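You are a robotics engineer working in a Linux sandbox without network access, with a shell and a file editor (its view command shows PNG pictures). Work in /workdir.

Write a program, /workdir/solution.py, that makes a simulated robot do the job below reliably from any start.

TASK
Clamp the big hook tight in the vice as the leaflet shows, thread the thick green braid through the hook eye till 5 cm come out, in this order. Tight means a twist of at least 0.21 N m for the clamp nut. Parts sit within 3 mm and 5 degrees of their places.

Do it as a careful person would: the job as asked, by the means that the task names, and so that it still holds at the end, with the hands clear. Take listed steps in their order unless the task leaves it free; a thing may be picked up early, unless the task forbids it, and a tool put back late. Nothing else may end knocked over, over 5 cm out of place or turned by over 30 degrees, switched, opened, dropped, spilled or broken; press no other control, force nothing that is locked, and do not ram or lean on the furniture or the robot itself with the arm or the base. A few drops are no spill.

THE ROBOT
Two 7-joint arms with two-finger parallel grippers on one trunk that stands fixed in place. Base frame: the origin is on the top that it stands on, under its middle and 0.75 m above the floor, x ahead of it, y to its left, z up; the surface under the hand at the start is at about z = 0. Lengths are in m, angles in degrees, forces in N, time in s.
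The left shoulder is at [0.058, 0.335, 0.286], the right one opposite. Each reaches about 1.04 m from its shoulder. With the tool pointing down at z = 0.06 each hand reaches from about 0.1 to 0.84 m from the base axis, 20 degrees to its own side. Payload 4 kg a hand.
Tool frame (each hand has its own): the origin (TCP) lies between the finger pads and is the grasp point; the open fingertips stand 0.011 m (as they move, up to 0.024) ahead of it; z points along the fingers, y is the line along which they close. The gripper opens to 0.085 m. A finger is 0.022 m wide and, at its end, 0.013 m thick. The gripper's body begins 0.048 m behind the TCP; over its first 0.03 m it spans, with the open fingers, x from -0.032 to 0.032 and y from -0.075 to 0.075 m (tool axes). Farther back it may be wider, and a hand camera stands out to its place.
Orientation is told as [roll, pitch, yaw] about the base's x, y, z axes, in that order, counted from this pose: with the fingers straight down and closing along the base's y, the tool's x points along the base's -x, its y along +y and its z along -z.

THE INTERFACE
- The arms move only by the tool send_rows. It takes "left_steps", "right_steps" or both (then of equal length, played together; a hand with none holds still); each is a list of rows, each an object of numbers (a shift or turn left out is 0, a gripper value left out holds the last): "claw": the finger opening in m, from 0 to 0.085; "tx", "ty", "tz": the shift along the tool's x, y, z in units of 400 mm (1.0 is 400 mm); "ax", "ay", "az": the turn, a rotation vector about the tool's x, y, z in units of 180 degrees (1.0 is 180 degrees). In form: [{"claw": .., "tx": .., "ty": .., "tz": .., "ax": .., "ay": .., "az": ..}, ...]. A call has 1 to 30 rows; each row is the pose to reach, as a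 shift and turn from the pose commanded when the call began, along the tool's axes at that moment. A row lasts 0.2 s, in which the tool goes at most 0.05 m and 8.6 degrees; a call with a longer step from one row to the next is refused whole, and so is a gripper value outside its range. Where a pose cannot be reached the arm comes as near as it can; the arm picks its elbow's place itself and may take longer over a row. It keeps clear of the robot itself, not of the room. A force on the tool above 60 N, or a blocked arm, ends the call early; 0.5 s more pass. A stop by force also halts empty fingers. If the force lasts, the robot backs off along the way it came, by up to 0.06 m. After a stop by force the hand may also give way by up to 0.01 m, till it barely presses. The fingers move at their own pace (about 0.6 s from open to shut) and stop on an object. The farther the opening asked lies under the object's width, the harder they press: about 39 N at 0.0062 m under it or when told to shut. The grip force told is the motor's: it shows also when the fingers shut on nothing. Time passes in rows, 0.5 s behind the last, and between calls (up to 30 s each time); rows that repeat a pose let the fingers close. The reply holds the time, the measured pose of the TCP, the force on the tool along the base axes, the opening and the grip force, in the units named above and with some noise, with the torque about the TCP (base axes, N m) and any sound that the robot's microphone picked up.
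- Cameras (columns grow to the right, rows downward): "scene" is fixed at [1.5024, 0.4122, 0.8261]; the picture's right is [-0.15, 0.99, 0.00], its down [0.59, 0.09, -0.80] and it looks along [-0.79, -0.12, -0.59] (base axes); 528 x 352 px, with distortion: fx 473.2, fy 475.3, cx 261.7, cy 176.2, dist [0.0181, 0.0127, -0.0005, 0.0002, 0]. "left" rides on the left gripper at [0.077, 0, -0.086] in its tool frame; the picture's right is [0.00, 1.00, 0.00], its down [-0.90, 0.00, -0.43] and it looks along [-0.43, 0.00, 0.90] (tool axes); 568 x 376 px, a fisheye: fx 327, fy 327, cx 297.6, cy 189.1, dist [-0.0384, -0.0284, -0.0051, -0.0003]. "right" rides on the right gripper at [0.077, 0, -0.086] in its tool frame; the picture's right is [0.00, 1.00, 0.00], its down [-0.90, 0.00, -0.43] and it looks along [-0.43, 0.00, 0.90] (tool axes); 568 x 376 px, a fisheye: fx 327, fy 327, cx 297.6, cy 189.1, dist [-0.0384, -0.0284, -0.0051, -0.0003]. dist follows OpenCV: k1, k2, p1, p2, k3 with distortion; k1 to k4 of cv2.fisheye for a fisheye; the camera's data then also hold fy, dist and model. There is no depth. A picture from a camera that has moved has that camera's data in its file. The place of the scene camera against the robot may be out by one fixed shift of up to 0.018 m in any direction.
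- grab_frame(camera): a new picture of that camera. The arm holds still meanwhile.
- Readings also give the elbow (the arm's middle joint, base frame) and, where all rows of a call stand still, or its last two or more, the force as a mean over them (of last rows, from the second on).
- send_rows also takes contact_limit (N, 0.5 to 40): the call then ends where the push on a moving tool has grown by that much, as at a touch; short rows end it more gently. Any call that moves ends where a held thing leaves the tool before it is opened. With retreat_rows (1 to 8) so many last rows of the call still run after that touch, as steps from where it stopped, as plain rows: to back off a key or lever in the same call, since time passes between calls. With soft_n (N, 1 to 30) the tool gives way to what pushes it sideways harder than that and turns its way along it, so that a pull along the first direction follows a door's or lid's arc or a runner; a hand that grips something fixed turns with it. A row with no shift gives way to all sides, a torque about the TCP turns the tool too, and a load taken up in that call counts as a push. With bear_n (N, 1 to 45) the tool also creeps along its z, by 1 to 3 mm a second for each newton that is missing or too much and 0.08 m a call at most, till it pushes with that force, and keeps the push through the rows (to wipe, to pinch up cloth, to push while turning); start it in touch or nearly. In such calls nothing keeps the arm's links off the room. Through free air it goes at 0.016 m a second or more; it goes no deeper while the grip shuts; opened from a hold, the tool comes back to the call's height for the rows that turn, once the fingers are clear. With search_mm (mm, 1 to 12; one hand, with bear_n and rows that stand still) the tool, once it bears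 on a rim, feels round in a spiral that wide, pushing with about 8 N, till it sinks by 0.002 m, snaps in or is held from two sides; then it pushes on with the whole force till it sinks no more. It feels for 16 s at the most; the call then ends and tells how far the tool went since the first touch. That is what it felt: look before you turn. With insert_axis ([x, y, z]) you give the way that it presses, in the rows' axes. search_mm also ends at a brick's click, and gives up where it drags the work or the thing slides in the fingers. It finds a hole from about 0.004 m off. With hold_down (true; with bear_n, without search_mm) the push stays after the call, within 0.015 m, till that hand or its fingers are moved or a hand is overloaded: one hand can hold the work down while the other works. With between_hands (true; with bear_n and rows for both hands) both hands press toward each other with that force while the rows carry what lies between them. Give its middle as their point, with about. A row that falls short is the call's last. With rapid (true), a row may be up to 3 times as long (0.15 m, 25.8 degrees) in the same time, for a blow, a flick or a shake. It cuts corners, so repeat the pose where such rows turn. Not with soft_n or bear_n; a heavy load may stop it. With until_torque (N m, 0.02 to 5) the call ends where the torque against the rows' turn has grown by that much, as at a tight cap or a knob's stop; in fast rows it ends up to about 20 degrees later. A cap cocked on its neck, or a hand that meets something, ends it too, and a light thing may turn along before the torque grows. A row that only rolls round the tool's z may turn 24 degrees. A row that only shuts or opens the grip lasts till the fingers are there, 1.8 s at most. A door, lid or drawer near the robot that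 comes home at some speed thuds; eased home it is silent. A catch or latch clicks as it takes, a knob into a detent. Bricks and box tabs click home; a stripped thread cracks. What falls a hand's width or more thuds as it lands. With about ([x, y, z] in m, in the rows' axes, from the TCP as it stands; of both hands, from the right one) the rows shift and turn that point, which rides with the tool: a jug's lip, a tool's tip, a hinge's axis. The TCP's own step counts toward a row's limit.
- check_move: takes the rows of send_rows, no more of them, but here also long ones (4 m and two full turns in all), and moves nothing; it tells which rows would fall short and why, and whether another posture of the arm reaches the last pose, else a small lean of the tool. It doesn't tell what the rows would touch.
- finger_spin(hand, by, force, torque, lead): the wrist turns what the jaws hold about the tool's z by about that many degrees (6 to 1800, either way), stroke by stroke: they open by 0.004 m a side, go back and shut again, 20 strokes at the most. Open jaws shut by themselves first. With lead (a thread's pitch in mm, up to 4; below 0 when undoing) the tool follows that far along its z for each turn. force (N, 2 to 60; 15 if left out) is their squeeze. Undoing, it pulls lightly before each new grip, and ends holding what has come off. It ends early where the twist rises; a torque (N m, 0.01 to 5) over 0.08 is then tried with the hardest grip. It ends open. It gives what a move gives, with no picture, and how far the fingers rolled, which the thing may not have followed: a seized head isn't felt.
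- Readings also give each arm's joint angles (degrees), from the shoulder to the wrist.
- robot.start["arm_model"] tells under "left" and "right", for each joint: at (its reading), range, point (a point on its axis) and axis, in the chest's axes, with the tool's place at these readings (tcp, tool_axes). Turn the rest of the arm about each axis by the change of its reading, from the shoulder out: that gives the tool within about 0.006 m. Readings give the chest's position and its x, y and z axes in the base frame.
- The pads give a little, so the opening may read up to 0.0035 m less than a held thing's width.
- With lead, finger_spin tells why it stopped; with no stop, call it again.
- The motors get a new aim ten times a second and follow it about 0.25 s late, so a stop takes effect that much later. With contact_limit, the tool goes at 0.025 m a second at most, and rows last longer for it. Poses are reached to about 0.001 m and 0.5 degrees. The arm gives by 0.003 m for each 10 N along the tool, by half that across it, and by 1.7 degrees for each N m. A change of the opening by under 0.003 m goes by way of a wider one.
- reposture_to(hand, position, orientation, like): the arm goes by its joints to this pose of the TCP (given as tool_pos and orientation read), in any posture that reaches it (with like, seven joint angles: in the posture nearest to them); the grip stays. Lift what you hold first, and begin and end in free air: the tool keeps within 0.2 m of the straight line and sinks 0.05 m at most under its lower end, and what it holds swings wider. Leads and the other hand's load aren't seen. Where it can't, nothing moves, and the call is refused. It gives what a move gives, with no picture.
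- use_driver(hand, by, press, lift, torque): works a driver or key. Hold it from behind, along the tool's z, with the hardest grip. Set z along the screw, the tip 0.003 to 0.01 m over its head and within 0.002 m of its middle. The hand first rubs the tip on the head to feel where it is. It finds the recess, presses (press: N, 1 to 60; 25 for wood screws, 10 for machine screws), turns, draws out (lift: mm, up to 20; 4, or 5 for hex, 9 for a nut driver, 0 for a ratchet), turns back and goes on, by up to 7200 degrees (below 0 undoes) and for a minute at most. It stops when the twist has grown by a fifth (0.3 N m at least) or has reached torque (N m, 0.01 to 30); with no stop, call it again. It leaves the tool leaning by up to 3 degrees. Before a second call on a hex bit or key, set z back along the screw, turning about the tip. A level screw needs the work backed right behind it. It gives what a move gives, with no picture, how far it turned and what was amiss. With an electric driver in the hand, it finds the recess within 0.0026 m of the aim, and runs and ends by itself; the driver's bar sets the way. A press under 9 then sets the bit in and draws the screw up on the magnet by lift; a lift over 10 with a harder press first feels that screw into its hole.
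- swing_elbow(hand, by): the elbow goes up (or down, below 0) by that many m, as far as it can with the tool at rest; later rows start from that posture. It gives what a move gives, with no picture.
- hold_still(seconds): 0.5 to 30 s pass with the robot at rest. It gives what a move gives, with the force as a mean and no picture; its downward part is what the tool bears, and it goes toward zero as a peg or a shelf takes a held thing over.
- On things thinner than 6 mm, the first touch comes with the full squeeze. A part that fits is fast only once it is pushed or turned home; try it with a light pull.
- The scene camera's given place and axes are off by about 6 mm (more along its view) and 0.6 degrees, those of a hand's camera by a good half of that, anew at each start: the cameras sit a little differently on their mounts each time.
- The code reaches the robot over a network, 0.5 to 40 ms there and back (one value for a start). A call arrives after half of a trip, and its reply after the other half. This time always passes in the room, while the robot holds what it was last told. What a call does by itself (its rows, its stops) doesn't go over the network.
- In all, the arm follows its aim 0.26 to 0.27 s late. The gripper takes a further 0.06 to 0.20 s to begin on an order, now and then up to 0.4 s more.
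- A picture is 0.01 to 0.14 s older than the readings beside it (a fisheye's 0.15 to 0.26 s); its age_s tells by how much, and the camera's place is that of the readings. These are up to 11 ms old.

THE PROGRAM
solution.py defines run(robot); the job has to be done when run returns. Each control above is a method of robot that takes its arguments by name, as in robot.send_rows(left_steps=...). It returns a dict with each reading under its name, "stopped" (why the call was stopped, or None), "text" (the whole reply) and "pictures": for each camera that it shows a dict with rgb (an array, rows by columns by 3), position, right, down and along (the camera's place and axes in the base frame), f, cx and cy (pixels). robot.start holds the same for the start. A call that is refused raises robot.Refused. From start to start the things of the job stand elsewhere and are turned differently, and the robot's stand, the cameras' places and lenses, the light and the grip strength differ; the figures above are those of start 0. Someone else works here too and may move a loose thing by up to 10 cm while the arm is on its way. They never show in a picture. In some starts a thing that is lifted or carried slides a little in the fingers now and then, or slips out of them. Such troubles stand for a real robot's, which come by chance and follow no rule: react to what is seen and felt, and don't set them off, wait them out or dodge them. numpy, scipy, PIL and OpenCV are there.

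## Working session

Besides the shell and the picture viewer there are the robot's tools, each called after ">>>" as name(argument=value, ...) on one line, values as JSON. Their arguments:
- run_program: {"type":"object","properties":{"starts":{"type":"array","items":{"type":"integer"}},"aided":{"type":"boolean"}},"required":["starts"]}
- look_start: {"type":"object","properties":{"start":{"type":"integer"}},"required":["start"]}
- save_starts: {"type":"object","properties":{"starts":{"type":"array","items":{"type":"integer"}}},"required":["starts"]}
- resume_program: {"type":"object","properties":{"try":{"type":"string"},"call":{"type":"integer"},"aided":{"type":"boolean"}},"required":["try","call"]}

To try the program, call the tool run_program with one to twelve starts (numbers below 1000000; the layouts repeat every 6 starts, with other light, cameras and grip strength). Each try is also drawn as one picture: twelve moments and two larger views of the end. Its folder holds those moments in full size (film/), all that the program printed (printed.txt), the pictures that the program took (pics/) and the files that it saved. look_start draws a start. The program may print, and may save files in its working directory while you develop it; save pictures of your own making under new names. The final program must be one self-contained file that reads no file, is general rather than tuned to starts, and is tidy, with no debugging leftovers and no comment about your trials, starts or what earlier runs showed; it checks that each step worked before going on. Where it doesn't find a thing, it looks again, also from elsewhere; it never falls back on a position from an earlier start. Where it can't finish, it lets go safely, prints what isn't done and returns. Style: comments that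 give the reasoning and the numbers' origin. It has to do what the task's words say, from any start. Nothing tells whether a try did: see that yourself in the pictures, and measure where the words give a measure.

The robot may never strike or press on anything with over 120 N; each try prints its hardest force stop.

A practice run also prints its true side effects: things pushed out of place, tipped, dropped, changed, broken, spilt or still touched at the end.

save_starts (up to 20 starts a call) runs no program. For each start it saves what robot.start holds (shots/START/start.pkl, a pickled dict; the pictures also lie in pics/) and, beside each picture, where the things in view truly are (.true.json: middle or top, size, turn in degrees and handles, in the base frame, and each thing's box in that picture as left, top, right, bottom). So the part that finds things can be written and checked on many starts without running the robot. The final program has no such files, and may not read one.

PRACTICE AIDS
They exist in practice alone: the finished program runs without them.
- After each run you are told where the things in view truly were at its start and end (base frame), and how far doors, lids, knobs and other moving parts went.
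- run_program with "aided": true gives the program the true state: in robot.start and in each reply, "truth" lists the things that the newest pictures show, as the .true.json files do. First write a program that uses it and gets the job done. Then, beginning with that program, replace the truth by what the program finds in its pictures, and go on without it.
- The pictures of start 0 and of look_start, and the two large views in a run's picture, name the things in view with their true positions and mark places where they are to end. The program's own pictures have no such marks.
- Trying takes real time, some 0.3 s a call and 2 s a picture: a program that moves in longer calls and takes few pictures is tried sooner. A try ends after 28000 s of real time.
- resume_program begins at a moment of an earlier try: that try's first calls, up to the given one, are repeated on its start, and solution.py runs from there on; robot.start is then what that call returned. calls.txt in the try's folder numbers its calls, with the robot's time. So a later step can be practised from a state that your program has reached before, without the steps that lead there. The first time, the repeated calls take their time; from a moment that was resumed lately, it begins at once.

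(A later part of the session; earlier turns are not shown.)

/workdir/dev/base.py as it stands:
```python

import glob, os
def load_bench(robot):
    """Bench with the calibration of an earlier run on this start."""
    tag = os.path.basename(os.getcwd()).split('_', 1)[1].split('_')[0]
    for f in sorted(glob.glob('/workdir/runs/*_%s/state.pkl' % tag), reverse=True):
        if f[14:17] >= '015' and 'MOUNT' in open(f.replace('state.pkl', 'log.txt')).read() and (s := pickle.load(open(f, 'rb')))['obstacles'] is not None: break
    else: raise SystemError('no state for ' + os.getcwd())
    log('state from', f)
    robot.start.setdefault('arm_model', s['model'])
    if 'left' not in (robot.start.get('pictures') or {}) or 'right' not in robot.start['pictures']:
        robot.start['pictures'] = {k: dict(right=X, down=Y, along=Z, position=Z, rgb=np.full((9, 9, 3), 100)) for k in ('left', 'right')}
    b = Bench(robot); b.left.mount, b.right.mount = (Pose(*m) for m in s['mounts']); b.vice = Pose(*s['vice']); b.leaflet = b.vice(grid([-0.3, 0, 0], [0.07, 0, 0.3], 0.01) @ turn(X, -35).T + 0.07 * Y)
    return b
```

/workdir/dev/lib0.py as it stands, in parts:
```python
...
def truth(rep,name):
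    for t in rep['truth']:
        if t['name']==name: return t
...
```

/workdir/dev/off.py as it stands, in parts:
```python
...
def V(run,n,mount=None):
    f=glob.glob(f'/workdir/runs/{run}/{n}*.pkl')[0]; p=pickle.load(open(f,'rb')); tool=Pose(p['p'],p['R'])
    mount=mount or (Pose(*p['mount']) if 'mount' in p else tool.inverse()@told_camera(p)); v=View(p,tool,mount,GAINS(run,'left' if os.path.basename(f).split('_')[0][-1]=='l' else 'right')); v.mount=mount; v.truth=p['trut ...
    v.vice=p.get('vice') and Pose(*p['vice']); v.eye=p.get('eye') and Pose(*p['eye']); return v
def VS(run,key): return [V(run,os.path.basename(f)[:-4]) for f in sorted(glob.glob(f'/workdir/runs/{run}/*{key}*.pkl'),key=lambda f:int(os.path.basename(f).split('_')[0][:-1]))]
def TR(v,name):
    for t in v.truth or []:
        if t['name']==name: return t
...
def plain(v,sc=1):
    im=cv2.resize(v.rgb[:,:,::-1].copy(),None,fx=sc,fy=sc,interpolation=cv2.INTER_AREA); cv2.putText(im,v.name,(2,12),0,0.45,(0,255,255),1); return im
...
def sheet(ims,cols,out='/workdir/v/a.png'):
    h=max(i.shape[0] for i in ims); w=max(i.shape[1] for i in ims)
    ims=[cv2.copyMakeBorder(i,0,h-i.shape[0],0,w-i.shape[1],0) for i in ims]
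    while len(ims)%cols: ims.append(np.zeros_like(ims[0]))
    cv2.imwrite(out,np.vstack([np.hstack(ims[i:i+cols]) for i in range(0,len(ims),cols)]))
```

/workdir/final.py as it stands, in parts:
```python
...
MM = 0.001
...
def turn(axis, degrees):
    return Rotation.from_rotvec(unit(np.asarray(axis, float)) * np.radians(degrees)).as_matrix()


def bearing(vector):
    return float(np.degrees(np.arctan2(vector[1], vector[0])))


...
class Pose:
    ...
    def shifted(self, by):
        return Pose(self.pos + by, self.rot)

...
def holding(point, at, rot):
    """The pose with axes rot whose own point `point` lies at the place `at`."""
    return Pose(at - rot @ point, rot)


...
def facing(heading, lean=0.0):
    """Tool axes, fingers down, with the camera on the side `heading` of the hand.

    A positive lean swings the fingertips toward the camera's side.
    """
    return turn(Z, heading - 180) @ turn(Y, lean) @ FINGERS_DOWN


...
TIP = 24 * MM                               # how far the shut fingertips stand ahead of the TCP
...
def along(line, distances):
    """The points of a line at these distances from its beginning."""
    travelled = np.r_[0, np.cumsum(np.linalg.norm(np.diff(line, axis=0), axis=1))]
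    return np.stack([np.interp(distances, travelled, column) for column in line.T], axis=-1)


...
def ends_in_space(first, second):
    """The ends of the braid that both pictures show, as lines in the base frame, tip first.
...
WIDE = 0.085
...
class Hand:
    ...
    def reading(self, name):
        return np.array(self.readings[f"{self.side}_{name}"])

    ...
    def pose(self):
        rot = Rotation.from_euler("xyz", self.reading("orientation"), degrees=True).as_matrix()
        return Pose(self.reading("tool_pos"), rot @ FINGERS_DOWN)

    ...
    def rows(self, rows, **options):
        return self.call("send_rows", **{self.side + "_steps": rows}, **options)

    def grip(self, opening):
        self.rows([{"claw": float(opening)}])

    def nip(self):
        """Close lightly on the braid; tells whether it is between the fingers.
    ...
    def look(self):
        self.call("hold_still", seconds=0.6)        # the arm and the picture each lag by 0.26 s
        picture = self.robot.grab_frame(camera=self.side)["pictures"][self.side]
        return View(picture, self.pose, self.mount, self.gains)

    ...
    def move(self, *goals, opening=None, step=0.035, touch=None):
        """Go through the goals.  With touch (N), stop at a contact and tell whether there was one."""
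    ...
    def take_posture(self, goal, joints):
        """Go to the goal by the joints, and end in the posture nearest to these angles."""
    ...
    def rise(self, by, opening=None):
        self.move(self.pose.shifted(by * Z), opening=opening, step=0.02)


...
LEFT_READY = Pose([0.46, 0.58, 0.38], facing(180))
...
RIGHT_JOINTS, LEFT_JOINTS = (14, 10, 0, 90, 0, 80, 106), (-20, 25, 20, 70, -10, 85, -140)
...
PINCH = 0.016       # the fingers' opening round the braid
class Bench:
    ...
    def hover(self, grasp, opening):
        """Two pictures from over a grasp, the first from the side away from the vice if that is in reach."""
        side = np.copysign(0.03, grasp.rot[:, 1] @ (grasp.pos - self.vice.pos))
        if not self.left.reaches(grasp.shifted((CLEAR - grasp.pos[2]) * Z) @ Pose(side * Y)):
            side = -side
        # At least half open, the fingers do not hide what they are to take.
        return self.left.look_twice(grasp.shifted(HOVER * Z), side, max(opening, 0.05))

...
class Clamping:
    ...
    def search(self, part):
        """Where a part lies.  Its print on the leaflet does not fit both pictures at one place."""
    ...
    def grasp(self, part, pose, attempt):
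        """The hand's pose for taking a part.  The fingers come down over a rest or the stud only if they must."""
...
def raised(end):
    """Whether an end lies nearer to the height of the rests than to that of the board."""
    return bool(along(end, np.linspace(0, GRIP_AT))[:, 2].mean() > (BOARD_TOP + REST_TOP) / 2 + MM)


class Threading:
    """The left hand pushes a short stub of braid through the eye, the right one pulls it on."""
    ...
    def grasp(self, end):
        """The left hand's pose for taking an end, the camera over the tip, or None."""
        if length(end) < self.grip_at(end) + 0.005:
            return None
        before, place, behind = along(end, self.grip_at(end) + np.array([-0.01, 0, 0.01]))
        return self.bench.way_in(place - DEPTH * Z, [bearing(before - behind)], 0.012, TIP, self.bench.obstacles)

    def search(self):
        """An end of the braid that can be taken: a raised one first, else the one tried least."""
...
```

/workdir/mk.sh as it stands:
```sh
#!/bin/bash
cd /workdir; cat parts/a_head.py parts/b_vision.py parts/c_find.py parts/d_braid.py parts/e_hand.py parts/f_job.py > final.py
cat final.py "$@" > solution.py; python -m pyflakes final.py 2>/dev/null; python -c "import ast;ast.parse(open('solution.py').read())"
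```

```bash
cd /workdir && grep -n "65l_feed" runs/044_start341/log.txt; awk '/65l_feed/{f=1} f&&n<42{print;n++}' runs/044_start341/log.txt | sed 's/ q \[[^]]*\]//' | cut -c1-230
```

```text
298: pic 65l_feed #293
 pic 65l_feed #293
STEP feed  -> True #293
  #294 pinch r send_r 581.3 [  75.11 -144.7   154.  ] [-35.6 -54.6 155.1] F [ 0.1  0.7 -0.4] T [ 0.01  0.01 -0.04] w 0.0156 0.1  
  #295 pinch r send_r 582.7 [ 75.49 -77.39  80.7 ] [-35.7 -54.5 155.2] F [-0.2  0.   0.7] T [-0.01  0.01  0.01] w 0.0156 0.1  
  #296 pinch r send_r 583.4 [ 74.36 -79.65  81.8 ] [-35.6 -54.5 155.1] F [0.2 0.  0.9] T [-0.01 -0.01 -0.03] w 0.0156 0.0  
  #297 pinch r send_r 584.4 [ 75.07 -79.79  81.4 ] [-36.7 -54.3 156. ] F [ 0.5 -0.1 -0.7] T [ 0.01 -0.02  0.04] w 0.0156 0.1  
  #298 pinch r send_r 586.1 [ 73.79 -50.45  81.3 ] [-35.8 -54.6 155.4] F [-0.9  0.2  0.5] T [ 0.03 -0.04 -0.01] w 0.0156 0.0  
STEP nip right True 2.5/0.1 1.6/0.1 1.2/1.7
STEP pinch  -> 0.002 #307
  #308 hand_over l send_r 598.7 [77.67  2.52 86.3 ] [ 10.7  19.6 138.7] F [-0.5 -0.1  0.2] T [ 0.    0.01 -0.01] w 0.0158 0.1  
  #309 hand_over l send_r 599.8 [ 83.99  15.69 123.6 ] [ 10.6  19.7 138.7] F [ 0.   0.5 -0.3] T [ 0.01  0.05 -0.02] w 0.0158 0.1  
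STEP hand_over  -> 0.002 #309
STEP bring_end  -> 0.002 #309
  #310 draw r send_r 603.2 [  68.38 -115.87   60.7 ] [-35.3 -54.5 154.6] F [-0.7 -0.4  0. ] T [-0.01  0.    0.01] w 0.0012 1.4  
  #311 draw r send_r 605.5 [ 70.12 -79.81  34.5 ] [-12.3 -31.3 131.5] F [ 0.   0.4 -1.3] T [ 0.    0.02 -0.02] w 0.0012 1.2  
STEP draw  -> None #311
  #312 let_go l send_r 606.5 [ 84.14  15.84 123.6 ] [ 10.7  19.7 138.7] F [-0.1  1.1 -0.7] T [ 0.    0.01 -0.01] w 0.0317 0.1  
  #313 let_go l send_r 607.6 [ 84.56  15.27 175.1 ] [ 10.6  19.7 138.7] F [ 0.2 -0.7 -0.4] T [ 0.    0.03 -0.03] w 0.0317 0.0  
STEP let_go  -> None #313
  #314 rest_right r send_r 608.6 [ 70.05 -80.16  34.3 ] [-12.3 -31.3 131.5] F [-0.1  1.   0.2] T [0.   0.02 0.02] w 0.0163 0.1  
  #315 rest_right r send_r 609.7 [  65.33 -110.44   39.9 ] [-12.3 -31.4 131.5] F [0.8 0.  0.5] T [-0.02 -0.01  0.01] w 0.0163 0.0  
  #316 rest_right r send_r 614.3 [-233.75 -221.45  272.2 ] [  -5.4    7.3 -107.2] F [ 0.3 -0.3  0. ] T [ 0.01 -0.02  0.02] w 0.0163 0.0  
  #317 rest_right r send_r 616.2 [-333.2  -234.52  331.1 ] [ -0.1   0.1 -60.1] F [-0.5  0.8 -0.5] T [-0.01 -0.04  0.  ] w 0.0163 0.1  
STEP rest_right  -> None #317
  #318 end_through_eye l send_r 620.0 [ 80.13 -17.55 145.1 ] [   0.2   -0.1 -135.5] F [-0.4 -0.2  0.2] T [ 0.01 -0.01 -0.01] w 0.0852 0.1  
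 pic 66l_end_through_eye #320
  #321 end_through_eye l send_r 623.6 [102.69 -43.51 139.4 ] [  -0.3  -20.  -180. ] F [-0.1  0.1  0.4] T [-0.01 -0.01  0.  ] w 0.0852 0.1  
 pic 67l_end_through_eye #323
  #324 end_through_eye l send_r 626.9 [ 77.07 -61.75 136.8 ] [  0.3 -25.  134.5] F [-0.1 -0.8 -0.3] T [-0.04  0.02  0.04] w 0.0852 0.1  
 pic 68l_end_through_eye #326
STEP end_through_eye  -> line [ 3.42 -4.12  2.13] .. [-56.61 -63.11 -77.91] len 130.3 #326
  #327 pinch r send_r 634.8 [  28.63 -162.8   172.2 ] [-42.3 -41.6 167.8] F [ 0.5 -0.3  0.4] T [-0.02  0.    0.05] w 0.0163 0.1  
  #328 pinch r send_r 636.9 [ 64.52 -75.65  57.1 ] [-35.7 -54.4 155. ] F [-0.6 -0.4 -0.8] T [0.01 0.01 0.  ] w 0.0163 0.1  
  #329 pinch r send_r 637.6 [ 63.89 -76.85  57.1 ] [-36.2 -54.6 155.7] F [-0.2 -0.8  0.2] T [ 0.   -0.07 -0.06] w 0.0163 0.0  
  #330 pinch r send_r 638.4 [ 64.45 -75.58  57.6 ] [-36.2 -54.5 155.8] F [ 0.2  0.3 -0.8] T [-0.02  0.    0.03] w 0.0163 0.0  
  #331 pinch r send_r 639.1 [ 63.89 -76.71  57.  ] [-36.2 -54.5 155.7] F [0.2 0.  0.3] T [-0.01 -0.02  0.01] w 0.0163 0.1  
  #332 pinch r send_r 641.3 [ 63.52 -46.17  57.9 ] [-35.5 -54.3 154.7] F [-0.4 -0.1  0.3] T [-0.01  0.02 -0.01] w 0.0163 0.0  
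STEP nip right True 1.6/1.2 1.7/3.2
STEP pinch  -> 0.027 #338
  #339 draw r send_r 651.1 [ 69.45 -91.83  68.2 ] [-36.3 -54.5 155.7] F [-0.6 -0.4  0.1] T [-0.02 -0.03  0.02] w 0.0017 2.0  
  #340 draw r send_r 652.2 [ 68.91 -75.64  55.2 ] [-18.6 -42.1 137.6] F [-2.1 -2.9 -6.3] T [ 0.71  0.15 -0.27] w 0.0017 2.6  right hand out of reach, approached as far as the arm can: row 3 (row 3: the arm
STEP draw  -> None #340
```

```bash
cd /workdir && cat > dev/t70.py <<'E'
exec(open('/workdir/dev/off.py').read())
ims=[plain(v) for v in VS('044_start341','end_through_eye')]
sheet(ims,3)
E
python dev/t70.py
```

```text
(no output)
```

View /workdir/v/a.png

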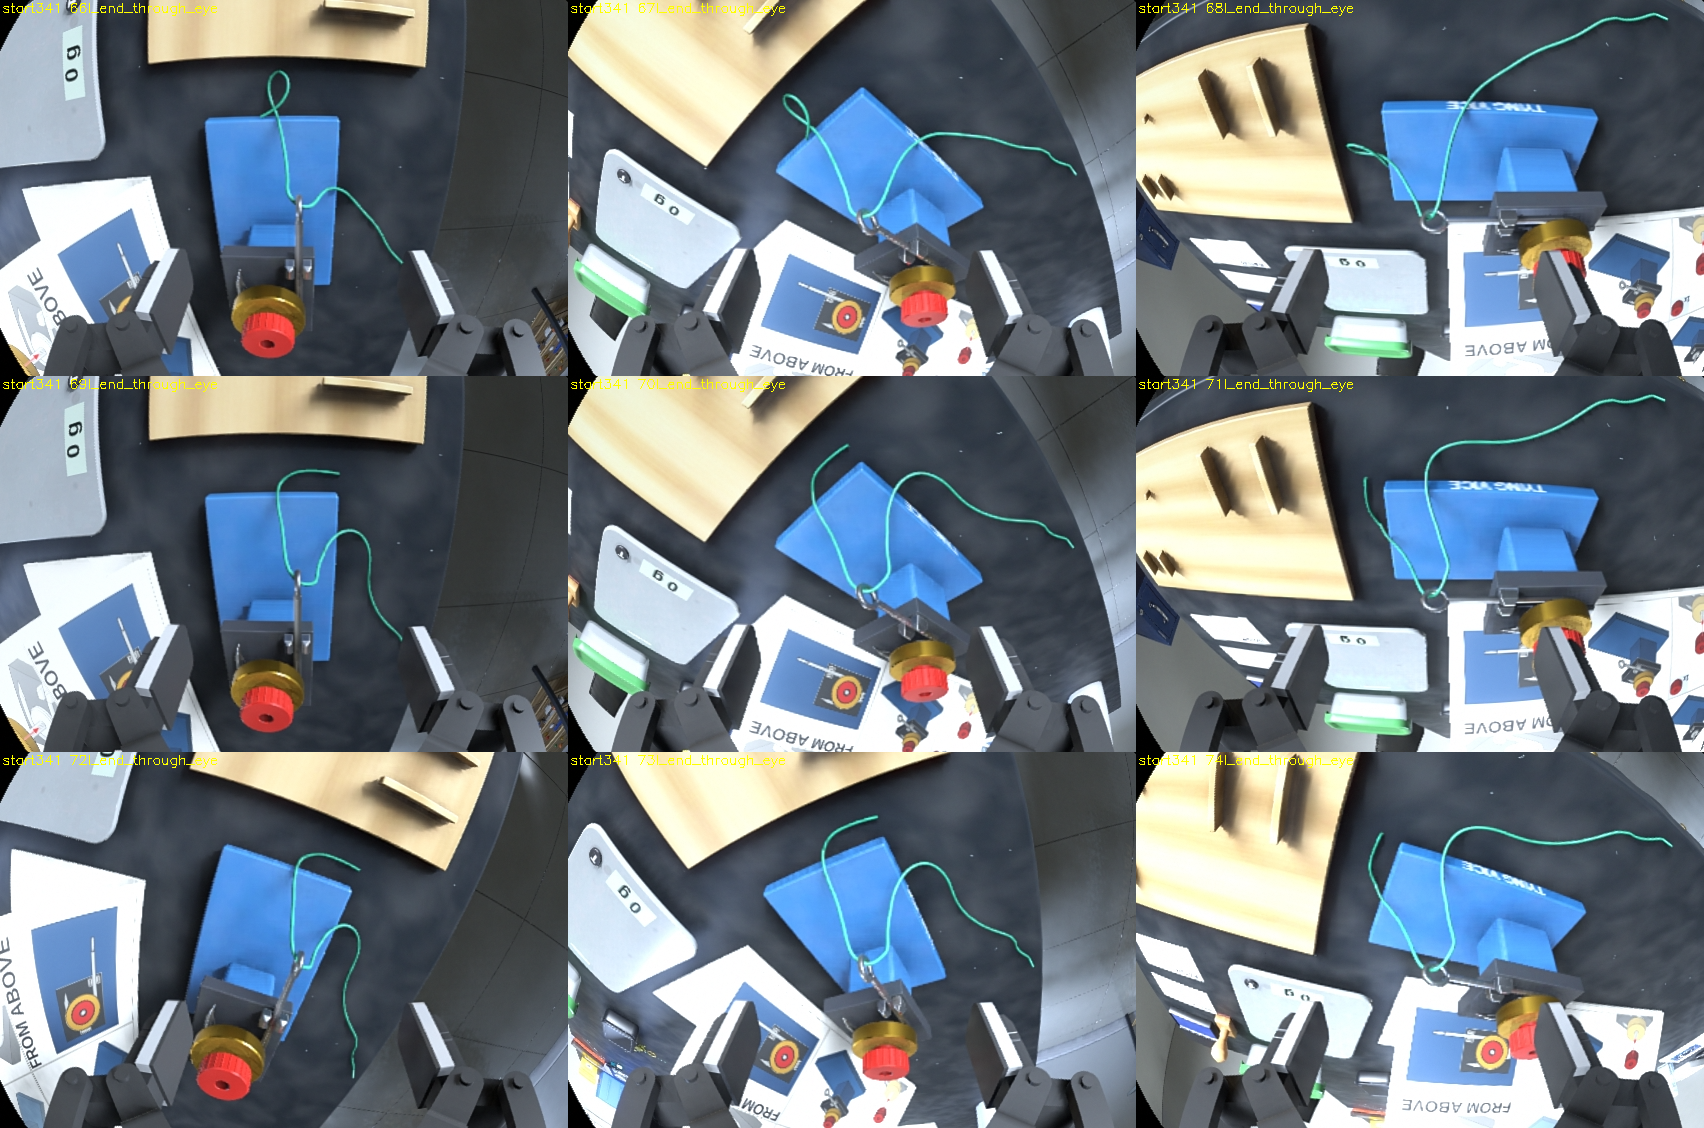

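```bash
cd /workdir && ls runs/056_start745610/pics/*.png | xargs -n1 basename | tr '\n' ' '; ls runs/057_start745610; cat dev/t66.py dev/t67.py | head -60
```

```text
000_left.png 000_right.png 000_scene.png 009_left.png 012_left.png 017_left.png 021_left.png 024_left.png 028_left.png 031_left.png 035_left.png 038_left.png 044_right.png 048_right.png 051_right.png 055_right.png 058_right.png 062_right.png 065_right.png 072_left.png 075_left.png 079_left.png 082_left.png 091_left.png 103_left.png 106_left.png 110_left.png 114_left.png 117_left.png 122_left.png 125_left.png 138_left.png 149_left.png 153_left.png 156_left.png 159_left.png 163_left.png 167_left.png 171_left.png 181_left.png 191_left.png 194_left.png 197_left.png 220_left.png 223_left.png 226_left.png 230_left.png 233_left.png 236_left.png 239_left.png 242_left.png 247_left.png 250_left.png 276_left.png 278_right.png 284_left.png 314_left.png 317_left.png 320_left.png 323_left.png 326_left.png 329_left.png 333_left.png 336_left.png 340_left.png 343_left.png 346_left.png 349_left.png 352_left.png 355_left.png 359_left.png 362_left.png 365_left.png 368_left.png 01r_?.pkl
02r_?.pkl
03r_?.pkl
04r_?.pkl
05r_?.pkl
06r_?.pkl
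calls.txt
film
film.png
log.txt
pics
printed.txt
solution.py
state.pkl
exec(open('/workdir/dev/off.py').read())
ims=[]
for k in (136,137,134,135):
    I=VS('049_start%d'%k,'inspect')[3:6]
    ims+=[marks(v,v.vice(np.array([[-0.03,-0.03,0.1],[0.12,0.05,0.0],[0.12,-0.06,0],[-0.03,0.03,0.1]])),pad=30,size=400) for v in I[::2]]
sheet(ims,4)
exec(open('/workdir/dev/off.py').read())
for k in (134,135,136,137):
    S=VS('049_start%d'%k,'survey'); print('==',k,len(S))
    for a,b in zip(S[4::2],S[5::2]):
        t=TR(b,'clamp disc')
        out=[]
        for g in DISC.guesses(b):
            p,sh=DISC.fit_lying([a,b],g); out.append('%s sl %.0f sh %.2f'%((b.vice.inverse()(p(6e-3*Z))*1e3).round().astype(int).tolist(),p.slant,sh))
        print(b.name,t and (b.vice.inverse()(t['centre'])*1e3).round().astype(int).tolist(),out)
```

View /workdir/runs/056_start745610/film.png

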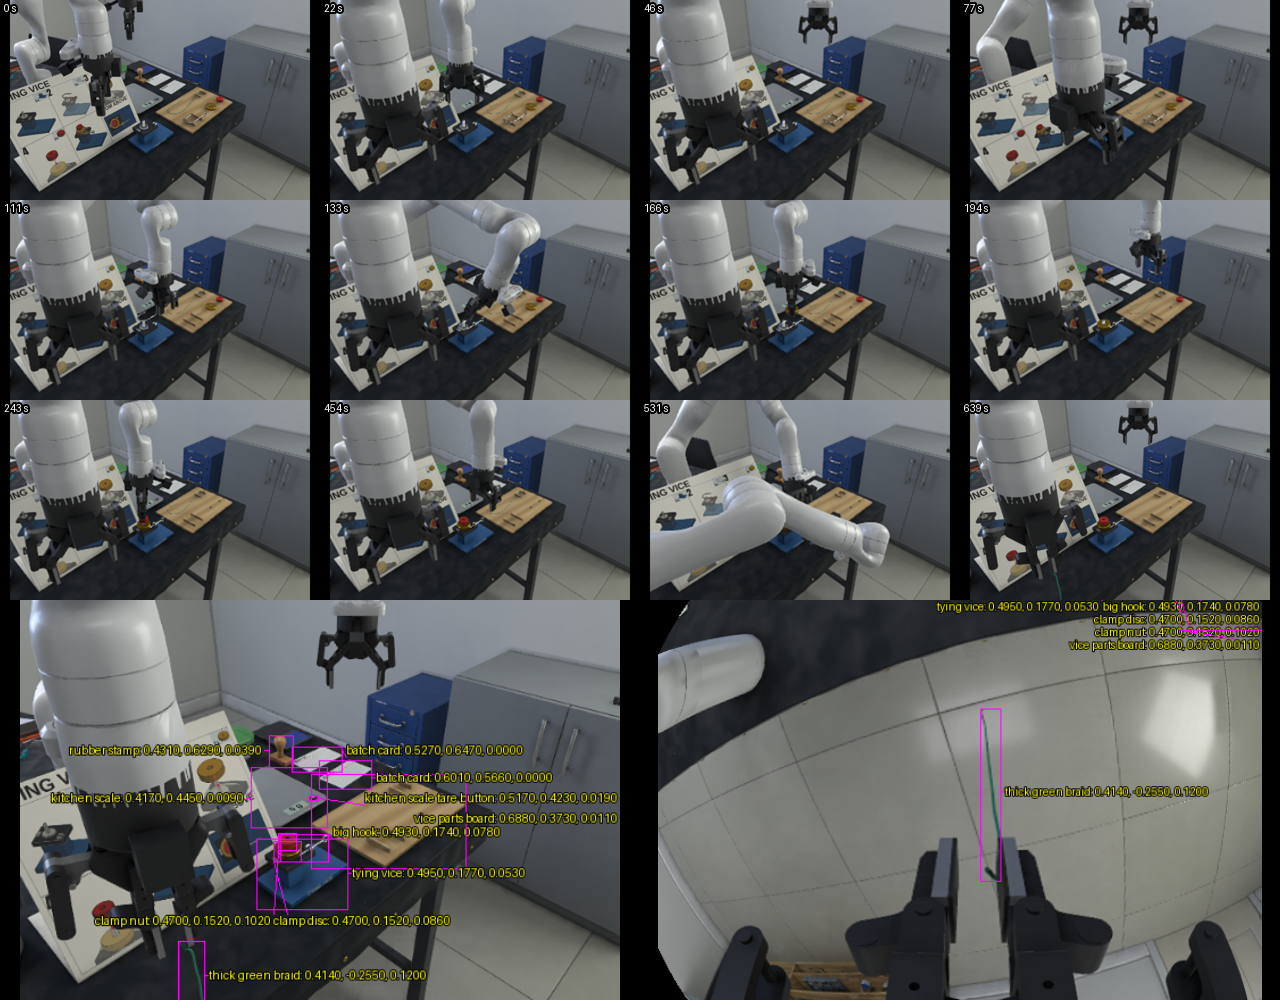

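```bash
cd /workdir && python -c "
import cv2,numpy as np
im=cv2.imread('runs/056_start745610/film.png'); print(im.shape)
a=cv2.resize(im[810:930,935:1055],None,fx=6,fy=6,interpolation=cv2.INTER_CUBIC)
b=cv2.resize(im[880:1000,120:240],None,fx=6,fy=6,interpolation=cv2.INTER_CUBIC)
f=cv2.imread('runs/056_start745610/film/11_639s.png'); print(f.shape)
g=lambda x:np.clip(255*(x/255.)**0.6,0,255).astype(np.uint8)
cv2.imwrite('v/a.png',np.hstack([g(a),g(b)]))
"
```

```text
(1000, 1280, 3)
(400, 640, 3)
```

View /workdir/v/a.png

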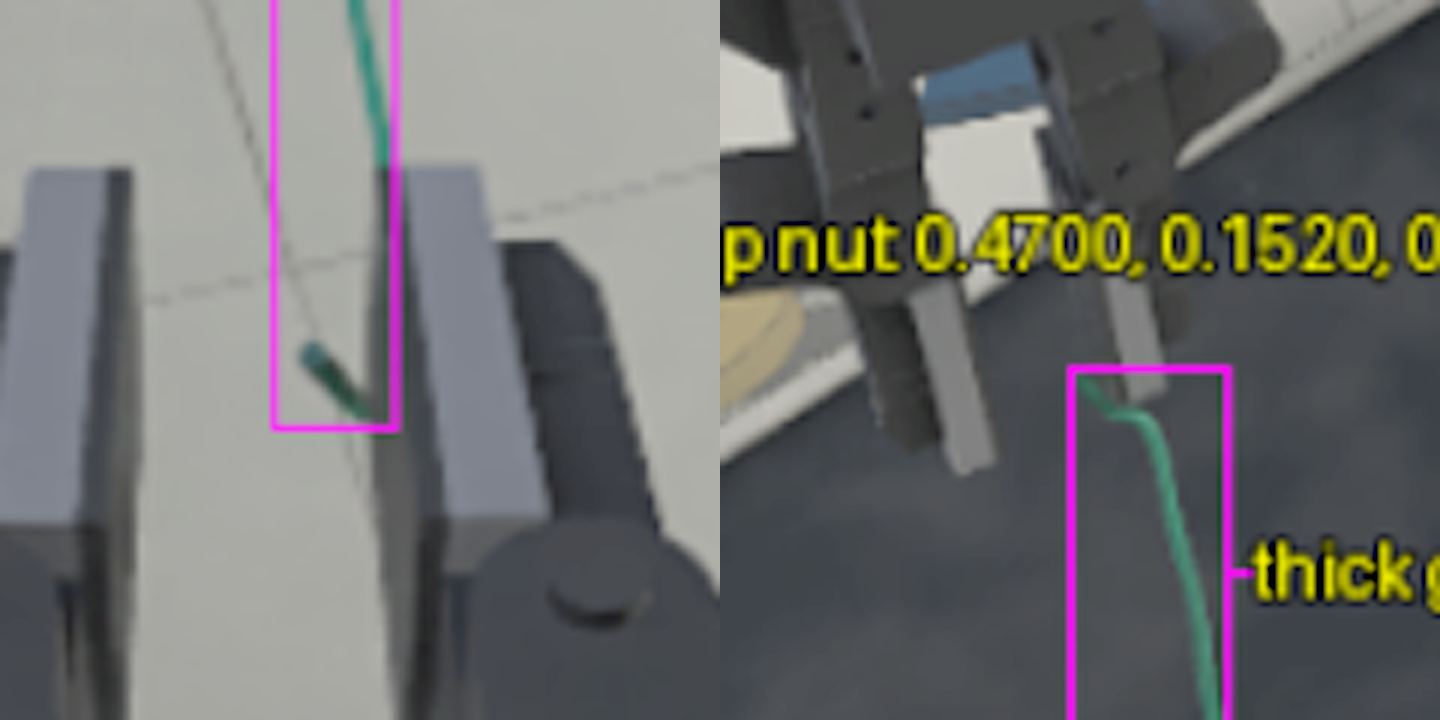

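```bash
cd /workdir && python - <<'E'
exec(open('/workdir/dev/off.py').read())
for r in sorted(glob.glob('runs/04[89]_*')+glob.glob('runs/05[0-3]_*'))[:40:6]:
    r=os.path.basename(r)
    for v in VS(r,'measure_stub')[:1]:
        print(r,TR(v,'thick green braid'))
v=V('057_start745610','01'); print(TR(v,'thick green braid'))
E
cat dev/x8.py; sed -n 1,60p parts/b_vision.py
```

```text
048_start128 None
048_start134 None
{'name': 'thick green braid', 'centre': [0.64, 0.39, 0.012], 'corners': [[0.747, 0.493, 0.021], [0.563, 0.339, 0.01], [0.591, 0.318, 0.01], [0.747, 0.493, 0.021]], 'top_z': 0.022}
import os
START = int(os.path.basename(os.getcwd()).split('start')[1].split('_')[0])
_draw = Threading.draw; FIRST = []
def draw(self, depth):
    """The first draw ends early, so that only a short end hangs out."""
    if FIRST: return _draw(self, depth)
    FIRST.append(1); span = {0: 0.022, 1: 0.032, 2: 0.045}[START % 3] - depth
    self.right.move(holding(INLET, self.eye(max(span, 0.012) * turn(X, 18) @ -Y), self.eye.rot @ DRAWING), step=0.005, touch=8)
Threading.draw = draw
# ---------------------------------------------------------------- pictures

# Colours are differences of logarithms, which a change of brightness leaves alone.
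# Typical values: nut red 0.9 (wood 0.2), brass yellow 0.9 (wood 0.3), vice blue 0.6
# (table 0.07).  DARK and LIGHT go by red alone, in which the vice's blue is dark too.
RED, YELLOW, BLUE, DARK, LIGHT = range(5)


def grey_balance(rgb):
    """Gains that take a camera's colour cast out, from a wide view: most of the room is grey."""
    pixels = cv2.blur(np.asarray(rgb, np.float32), (5, 5)).reshape(-1, 3)
    logs = np.log(pixels + 1)
    tints = logs - logs.mean(axis=1, keepdims=True)
    # Dark pixels are mostly grain, and burnt-out ones have lost their tint.
    usable = (pixels.min(axis=1) > 25) & (pixels.max(axis=1) < 240)
    cast = np.zeros(3)
    for width in (0.2, 0.1, 0.1):
        weights = usable * np.exp(-np.sum((tints - cast) ** 2, axis=1) / width ** 2)
        cast = weights @ tints / max(weights.sum(), 1)
    return np.exp(-cast).astype(np.float32)


class View:
    """A fisheye picture and the way between its pixels and the base frame."""

    def __init__(self, picture, tool, mount, gains):
        """mount is the camera's pose in the tool's frame, and gains its grey balance."""
        self.rgb, self.gains = np.asarray(picture["rgb"], np.uint8), gains
        self.tool, self.camera = tool, tool @ mount
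        self.focal = np.array([picture["f"], picture["fy"]])
        self.centre = np.array([picture["cx"], picture["cy"]])
        self.lens = np.r_[np.asarray(picture["dist"])[3::-1], 1.0]
        self.smooth = cv2.GaussianBlur(self.rgb * gains, (0, 0), 0.6)
        self.light = 2 * cv2.GaussianBlur(self.smooth.mean(axis=2), (0, 0), 8) + 30
        # 8 grey levels are added so that the grain of dark pixels does not pass for colour.
        r, g, b = np.moveaxis(np.log(self.smooth + 8), -1, 0)
        self.colours = np.dstack([r - g, g - b, b - r, -r, r])

    def project(self, points):
        """Pixels of base-frame points; far outside the picture for those beyond the lens."""
        local = (np.asarray(points) - self.camera.pos) @ self.camera.rot
        off_axis = np.arctan2(np.linalg.norm(local[..., :2], axis=-1), local[..., 2])
        radius = np.where(off_axis < 1.2, off_axis * np.polyval(self.lens, off_axis ** 2), 9.0)
        return unit(local[..., :2]) * radius[..., None] * self.focal + self.centre

    def own_rays(self, pixels):
        flat = (np.asarray(pixels, float) - self.centre) / self.focal
        radius = np.linalg.norm(flat, axis=-1, keepdims=True)
        off_axis = radius
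        for _ in range(12):
            off_axis = radius / np.polyval(self.lens, np.minimum(off_axis, 1.2) ** 2)
        return np.concatenate([unit(flat) * np.sin(off_axis), np.cos(off_axis)], axis=-1)

    def rays(self, pixels):
        return self.own_rays(pixels) @ self.camera.rot.T

    def at_height(self, pixels, z):
        rays = self.rays(pixels)
        return self.camera.pos + rays * (z - self.camera.pos[2]) / rays[..., 2:]
```

```bash
cd /workdir && grep -l "left the tool" runs/*/log.txt | wc -l; grep "left the tool" runs/*/log.txt | sed 's/ q \[[^]]*\]//' | awk '{print $1,$3,$4}' | sed 's/runs\///;s/\/log.txt://' | awk '{k=$2" "$3; a[k]=a[k]" "$1} END{for(k in a)print k":"a[k]}' | cut -c1-400; echo; grep -h "STEP nip right" runs/0[3-5]*/log.txt | awk '{print $NF}' | sort | uniq -c | sort -k2 | awk '{printf "%s×%s ",$2,$1}'
```

```text
21
carry l: 015_start28 028_start30 029_start34 031_start110 031_start114 031_start114 031_start114 044_start123 044_start126 044_start127 046_start328 047_start328 048_start129 049_start133 050_start129 050_start130 050_start137 051_start132 052_start134 053_start135 053_start138
RAISED Trouble('stopped: 014_start21STEP
pick l: 015_start25
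RAISED Slipped('stopped: 015_start25STEP 015_start25STEP 015_start25STEP 015_start28STEP 015_start28STEP 028_start30STEP 028_start30STEP 028_start30STEP 028_start30STEP 029_start34STEP 029_start34STEP 031_start110STEP 031_start110STEP 031_start114STEP 031_start114STEP 031_start114STEP 031_start114STEP 031_start114STEP 031_start114STEP 044_start123STEP 044_start123STEP 044_start126STEP 044_start126
set_down l: 028_start30 028_start30
put l: 014_start21

0.8/0.0×1 0.9/0.1×1 0.9/10.5×1 1.0/2.7×1 1.1/2.6×1 1.2/1.7×1 1.3/1.3×1 1.3/1.5×1 1.3/2.4×1 1.3/2.8×1 1.3/3.1×1 1.4/1.6×1 1.4/1.7×1 1.4/2.2×1 1.4/2.3×1 1.4/2.5×1 1.4/2.6×1 1.4/2.9×1 1.5/1.5×1 1.5/1.7×1 1.5/1.9×2 1.5/2.0×1 1.5/2.1×3 1.5/2.5×1 1.5/2.8×1 1.5/3.2×1 1.6/1.4×1 1.6/1.5×5 1.6/1.6×2 1.6/1.7×2 1.6/1.8×1 1.6/1.9×1 1.6/2.1×2 1.6/2.2×1 1.6/2.3×1 1.6/2.6×1 1.6/2.7×1 1.6/3.0×1 1.7/1.3×1 1.7/1.5×1 1.7/1.6×1 1.7/1.8×1 1.7/1.9×2 1.7/2.0×2 1.7/2.5×1 1.7/2.9×1 1.7/3.2×1 1.8/1.6×1 1.8/2.0×1 1.8/3.0×1 1.9/1.4×1 1.9/1.5×1 1.9/1.6×1 
```

```bash
cd /workdir && cat > dev/x12.py <<'E'

def _run(robot):
    """Try to make the braid cling: pinch it on its rests with a pad's corner."""
    b = load_bench(robot); L = b.left; t = Threading(b)
    L.rise(0.1); L.take_posture(LEFT_READY, LEFT_JOINTS)
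    seen = t.search(); rng = np.random.default_rng(int(os.getcwd().split('start')[-1].split('_')[0]))
    for i in range(30):
        if i % 3 == 0:
            first, second = b.hover(t.grasp(seen), 0.012)
            ends = [e for e in ends_in_space(second, first) if np.linalg.norm(e - seen[0], axis=1).min() < 0.02 and t.grasp(e)]
            seen = max(ends, key=length) if ends else t.search()
        at = rng.uniform(0.030, 0.038) if raised(seen) else 0.014
        before, place, behind = along(seen, at + np.array([-0.01, 0, 0.01]))
        lean = rng.uniform(25, 45); d = rng.uniform(-0.5, 3.5) * MM; hard = i % 2
        rot = facing(bearing(before - behind), lean)
        corner = min((np.array([s * 11 * MM, 0, TIP]) for s in (-1, 1)), key=lambda c: (rot @ c)[2])
        tool = holding(corner, place - d * Z, rot)
        L.move(tool.shifted(0.012 * Z), opening=0.012, step=0.02); L.move(tool, step=0.005, touch=4)
        if hard: L.grip(0); got = None
        else: got = L.nip()
        w, g = L.reading('width') * 1e3, L.reading('grasp_force')
        try: L.move(L.pose.shifted(0.006 * Z), holding(corner, place + 0.006 * Z, facing(bearing(before - behind), lean - 24)), tool, step=0.003)
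        except Slipped: print('slipped')
        L.grip(PINCH); L.rise(0.02); v = L.look(); tr = v.truth.get('thick green braid')
        print(i, v.name, 'lean %.0f d %.1f hard %d' % (lean, d * 1e3, hard), got, '%.1f/%.1f' % (w, g), 'z %.1f' % (place[2] * 1e3), 'top', tr and tr['top_z'])
        if tr and tr['top_z'] > 0.028: print('CLINGS'); return
E
./mk.sh dev/hooks.py dev/base.py dev/x12.py
```

```text
(no output)
```

>>> run_program(starts=[128,130], aided=true)

```text
start 128: the program ran to its end; ended at 50 s after 35 calls; force stops 0; side effects: sea braid is still touched; picture: runs/058_start128/film.png
truly, at the start (base frame, m): big hook middle [0.674, 0.281, 0.023], turned 45.0 degrees; clamp disc middle [0.755, 0.362, 0.015], turned 45.0 degrees; clamp nut middle [0.805, 0.412, 0.019], turned 45.0 degrees; thick green braid middle [0.64, 0.39, 0.012]; hook eye top [0.719, 0.299, 0.023], turned 45.0 degrees; rubber stamp middle [0.431, 0.629, 0.039], turned 135.0 degrees; lid middle [0.279, 0.633, 0.059], turned 45.0 degrees; batch card middle [0.527, 0.647, 0.0], turned 45.0 degrees; ink pad middle [0.453, 0.742, 0.008], turned 45.0 degrees; vice leaflet middle [0.241, 0.162, 0.133], turned 46.0 degrees; rig tub middle [0.279, 0.633, 0.03], turned 45.0 degrees; kitchen scale middle [0.417, 0.445, 0.009], turned 45.0 degrees; batch card middle [0.601, 0.566, 0.0], turned 49.0 degrees; kitchen scale tare button middle [0.517, 0.423, 0.019], slid to -0.0 (shut 0.0, open 0.002); ink pad lid middle [0.401, 0.794, 0.016], turned to 180.0 degrees (shut 0.0, open 180.0); tying vice middle [0.495, 0.177, 0.053], turned 45.0 degrees
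truly, at the end (base frame, m): big hook middle [0.674, 0.281, 0.023], turned 45.0 degrees; clamp disc middle [0.755, 0.362, 0.015], turned 45.0 degrees; clamp nut middle [0.805, 0.412, 0.019], turned 45.0 degrees; thick green braid middle [0.642, 0.396, 0.014]; hook eye top [0.719, 0.299, 0.023], turned 45.0 degrees; vice parts board middle [0.688, 0.373, 0.011], turned 45.0 degrees; batch card middle [0.601, 0.566, 0.0], turned 49.0 degrees; kitchen scale tare button middle [0.517, 0.423, 0.019], slid to -0.0 (shut 0.0, open 0.002); batch card middle [0.527, 0.647, 0.0], turned 45.0 degrees; kitchen scale middle [0.417, 0.445, 0.009], turned 45.0 degrees; vice leaflet middle [0.241, 0.162, 0.133], turned 46.0 degrees; rubber stamp middle [0.431, 0.629, 0.039], turned 135.0 degrees; tying vice middle [0.495, 0.177, 0.053], turned 45.0 degrees; ink pad middle [0.453, 0.742, 0.008], turned 45.0 degrees
truly, parts that move: kitchen scale tare button slides from 0 (shut) to 2 (open) mm: -0 at the start, -0 to -0 on the way, -0 at the end; ink pad lid turns from 0 (shut) to 180 (open) degrees: 180 at the start, 180 to 180 on the way, 180 at the end
0 05l_? lean 34 d 1.2 hard 0 True 1.2/2.5 z 19.4 top 0.023
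1 06l_? lean 27 d 1.8 hard 1 None 0.1/29.9 z 19.4 top 0.04
CLINGS

start 130: the program ran to its end; ended at 63 s after 47 calls; force stops 0; side effects: none; picture: runs/058_start130/film.png
truly, at the start (base frame, m): big hook middle [0.657, 0.269, 0.023], turned 41.0 degrees; clamp disc middle [0.745, 0.344, 0.015], turned 41.0 degrees; clamp nut middle [0.798, 0.39, 0.019], turned 41.0 degrees; thick green braid middle [0.632, 0.38, 0.012]; hook eye top [0.704, 0.284, 0.023], turned 41.0 degrees; vice leaflet middle [0.246, 0.169, 0.133], turned 48.0 degrees; lid middle [0.279, 0.633, 0.059], turned 45.0 degrees; rubber stamp middle [0.431, 0.629, 0.039], turned 135.0 degrees; tying vice middle [0.495, 0.177, 0.053], turned 45.0 degrees; kitchen scale middle [0.417, 0.445, 0.009], turned 45.0 degrees; kitchen scale tare button middle [0.517, 0.424, 0.019], slid to -0.0 (shut 0.0, open 0.002); rig tub middle [0.279, 0.633, 0.03], turned 45.0 degrees; batch card middle [0.527, 0.647, 0.0], turned 45.0 degrees; batch card middle [0.601, 0.566, 0.0], turned 49.0 degrees; ink pad middle [0.453, 0.742, 0.008], turned 45.0 degrees; hook box lid middle [0.124, 0.51, 0.029], turned to -0.0 degrees (shut 0.0, open 160.0)
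truly, at the end (base frame, m): big hook middle [0.657, 0.269, 0.023], turned 41.0 degrees; clamp disc middle [0.745, 0.344, 0.015], turned 41.0 degrees; clamp nut middle [0.798, 0.39, 0.019], turned 41.0 degrees; thick green braid middle [0.633, 0.383, 0.012]; hook eye top [0.704, 0.284, 0.023], turned 41.0 degrees; vice parts board middle [0.678, 0.36, 0.011], turned 41.0 degrees; batch card middle [0.601, 0.566, 0.0], turned 49.0 degrees; kitchen scale tare button middle [0.517, 0.424, 0.019], slid to -0.0 (shut 0.0, open 0.002); vice leaflet middle [0.246, 0.169, 0.133], turned 48.0 degrees; batch card middle [0.527, 0.647, 0.0], turned 45.0 degrees; kitchen scale middle [0.417, 0.445, 0.009], turned 45.0 degrees; tying vice middle [0.495, 0.177, 0.053], turned 45.0 degrees; rubber stamp middle [0.431, 0.629, 0.039], turned 135.0 degrees; ink pad middle [0.453, 0.742, 0.008], turned 45.0 degrees
truly, parts that move: kitchen scale tare button slides from 0 (shut) to 2 (open) mm: -0 at the start, -0 to -0 on the way, -0 at the end; hook box lid turns from 0 (shut) to 160 (open) degrees: -0 at the start, -0 to -0 on the way, -0 at the end; ink pad lid turns from 0 (shut) to 180 (open) degrees: 180 at the start, 180 to 180 on the way, 180 at the end
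0 05l_? lean 27 d 0.7 hard 0 False 0.9/0.1 z 20.5 top 0.022
1 06l_? lean 40 d 1.3 hard 1 None 0.2/17.4 z 20.4 top 0.029
CLINGS
```

```bash
cd /workdir && cat > dev/t71.py <<'E'
exec(open('/workdir/dev/off.py').read())
ims=[]
for a in sys.argv[1:]:
    r,n=a.split(':')
    for k in n.split(','):
        v=V(r,k); im=v.rgb[150:376,150:450,::-1]; im=cv2.resize(np.clip(255*(im/255.)**0.7,0,255).astype(np.uint8),None,fx=2,fy=2,interpolation=cv2.INTER_CUBIC); cv2.putText(im,v.name,(2,12),0,0.45,(0,0,255),1); ims.append(im)
sheet(ims,min(3,len(ims)))
E
python dev/t71.py 058_start128:06 058_start130:06
```

```text
(no output)
```

View /workdir/v/a.png

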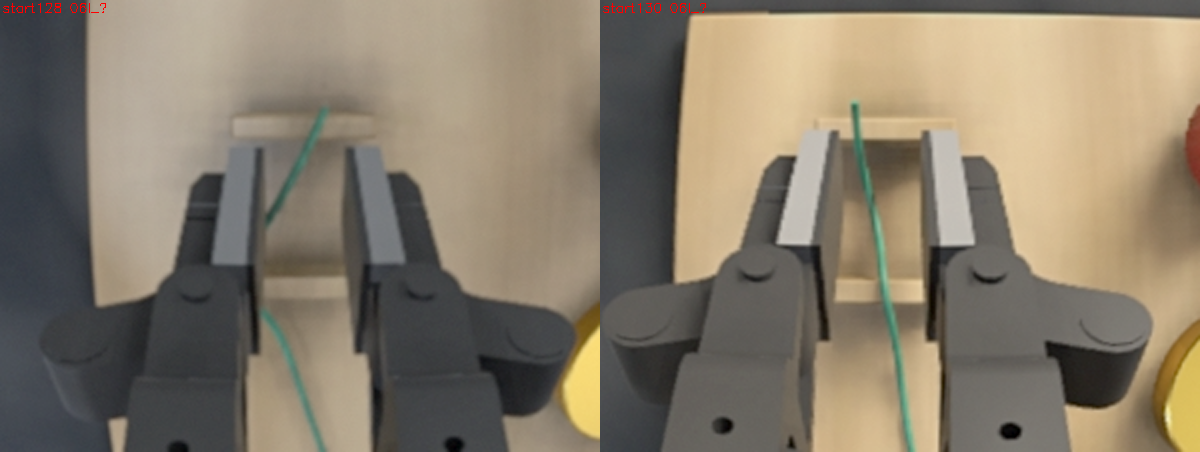

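```bash
cd /workdir && cat > dev/x12.py <<'E'

def _run(robot):
    """Make the braid cling to a pad's corner, then try ways of freeing it."""
    b = load_bench(robot); L = b.left; t = Threading(b)
    L.rise(0.1); L.take_posture(LEFT_READY, LEFT_JOINTS)
    seen = t.search(); start = int(os.getcwd().split('start')[-1].split('_')[0]); rng = np.random.default_rng(start)
    def clings():
        v = L.look(); tr = v.truth.get('thick green braid'); clings.name = v.name[:2]
        return bool(tr and tr['top_z'] > 0.042)
    def wide(): L.grip(WIDE); L.grip(PINCH)
    def touch(): L.grip(6.5 * MM); L.grip(1.7 * MM); L.grip(PINCH)
    def squeeze(): L.grip(0); L.grip(PINCH)
    def shake():
        up = L.pose.rot.T @ Z * 0.03 / 0.4; r = dict(zip(('tx', 'ty', 'tz'), up.tolist()))
        L.rows([r, {'tx': 0}] * 3 + [{'tx': 0}], rapid=True)
    def roll():
        p = L.pose; L.move(*(holding(corner, p(corner), turn(Z, a) @ p.rot) for a in (45, -45, 0)))
    def tilt():
        p = L.pose; L.move(*(holding(corner, p(corner), p.rot @ turn(Y, a)) for a in (45, 0)))
    ways = [wide, touch, shake, roll, tilt, squeeze, squeeze, squeeze]
    found = 0
    for i in range(20):
        first, second = b.hover(t.grasp(seen), 0.012)
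        ends = [e for e in ends_in_space(second, first) if np.linalg.norm(e - seen[0], axis=1).min() < 0.02 and t.grasp(e)]
        seen = max(ends, key=length) if ends else t.search()
        at = rng.uniform(0.030, 0.038) if raised(seen) else 0.02
        before, place, behind = along(seen, at + np.array([-0.01, 0, 0.01]))
        lean = rng.uniform(22, 35); d = rng.uniform(1.5, 2.8) * MM
        rot = facing(bearing(before - behind), lean)
        corner = min((np.array([s * 11 * MM, 0, TIP]) for s in (-1, 1)), key=lambda c: (rot @ c)[2])
        tool = holding(corner, place - d * Z, rot)
        L.move(tool.shifted(0.012 * Z), opening=0.012, step=0.02); L.move(tool, step=0.005, touch=4)
        L.grip(0); w, g = L.reading('width') * 1e3, L.reading('grasp_force')
        try: L.move(L.pose.shifted(0.006 * Z), holding(corner, place + 0.006 * Z, facing(bearing(before - behind), lean - 24)), tool, step=0.003)
        except Slipped: print('slipped')
        L.grip(PINCH); L.rise(0.05 - place[2]); c = clings()
        print(i, clings.name, 'lean %.0f d %.1f' % (lean, d * 1e3), '%.1f/%.1f' % (w, g), 'z %.1f' % (place[2] * 1e3), c)
        if c:
            for way in ways:
                try: way()
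                except Slipped: print('   slipped')
                c = clings(); print('   ', way.__name__, clings.name, 'still' if c else 'FREE')
                if not c: break
            found += 1
            if c or found == 3: return
E
./mk.sh dev/hooks.py dev/base.py dev/x12.py
```

```text
(no output)
```

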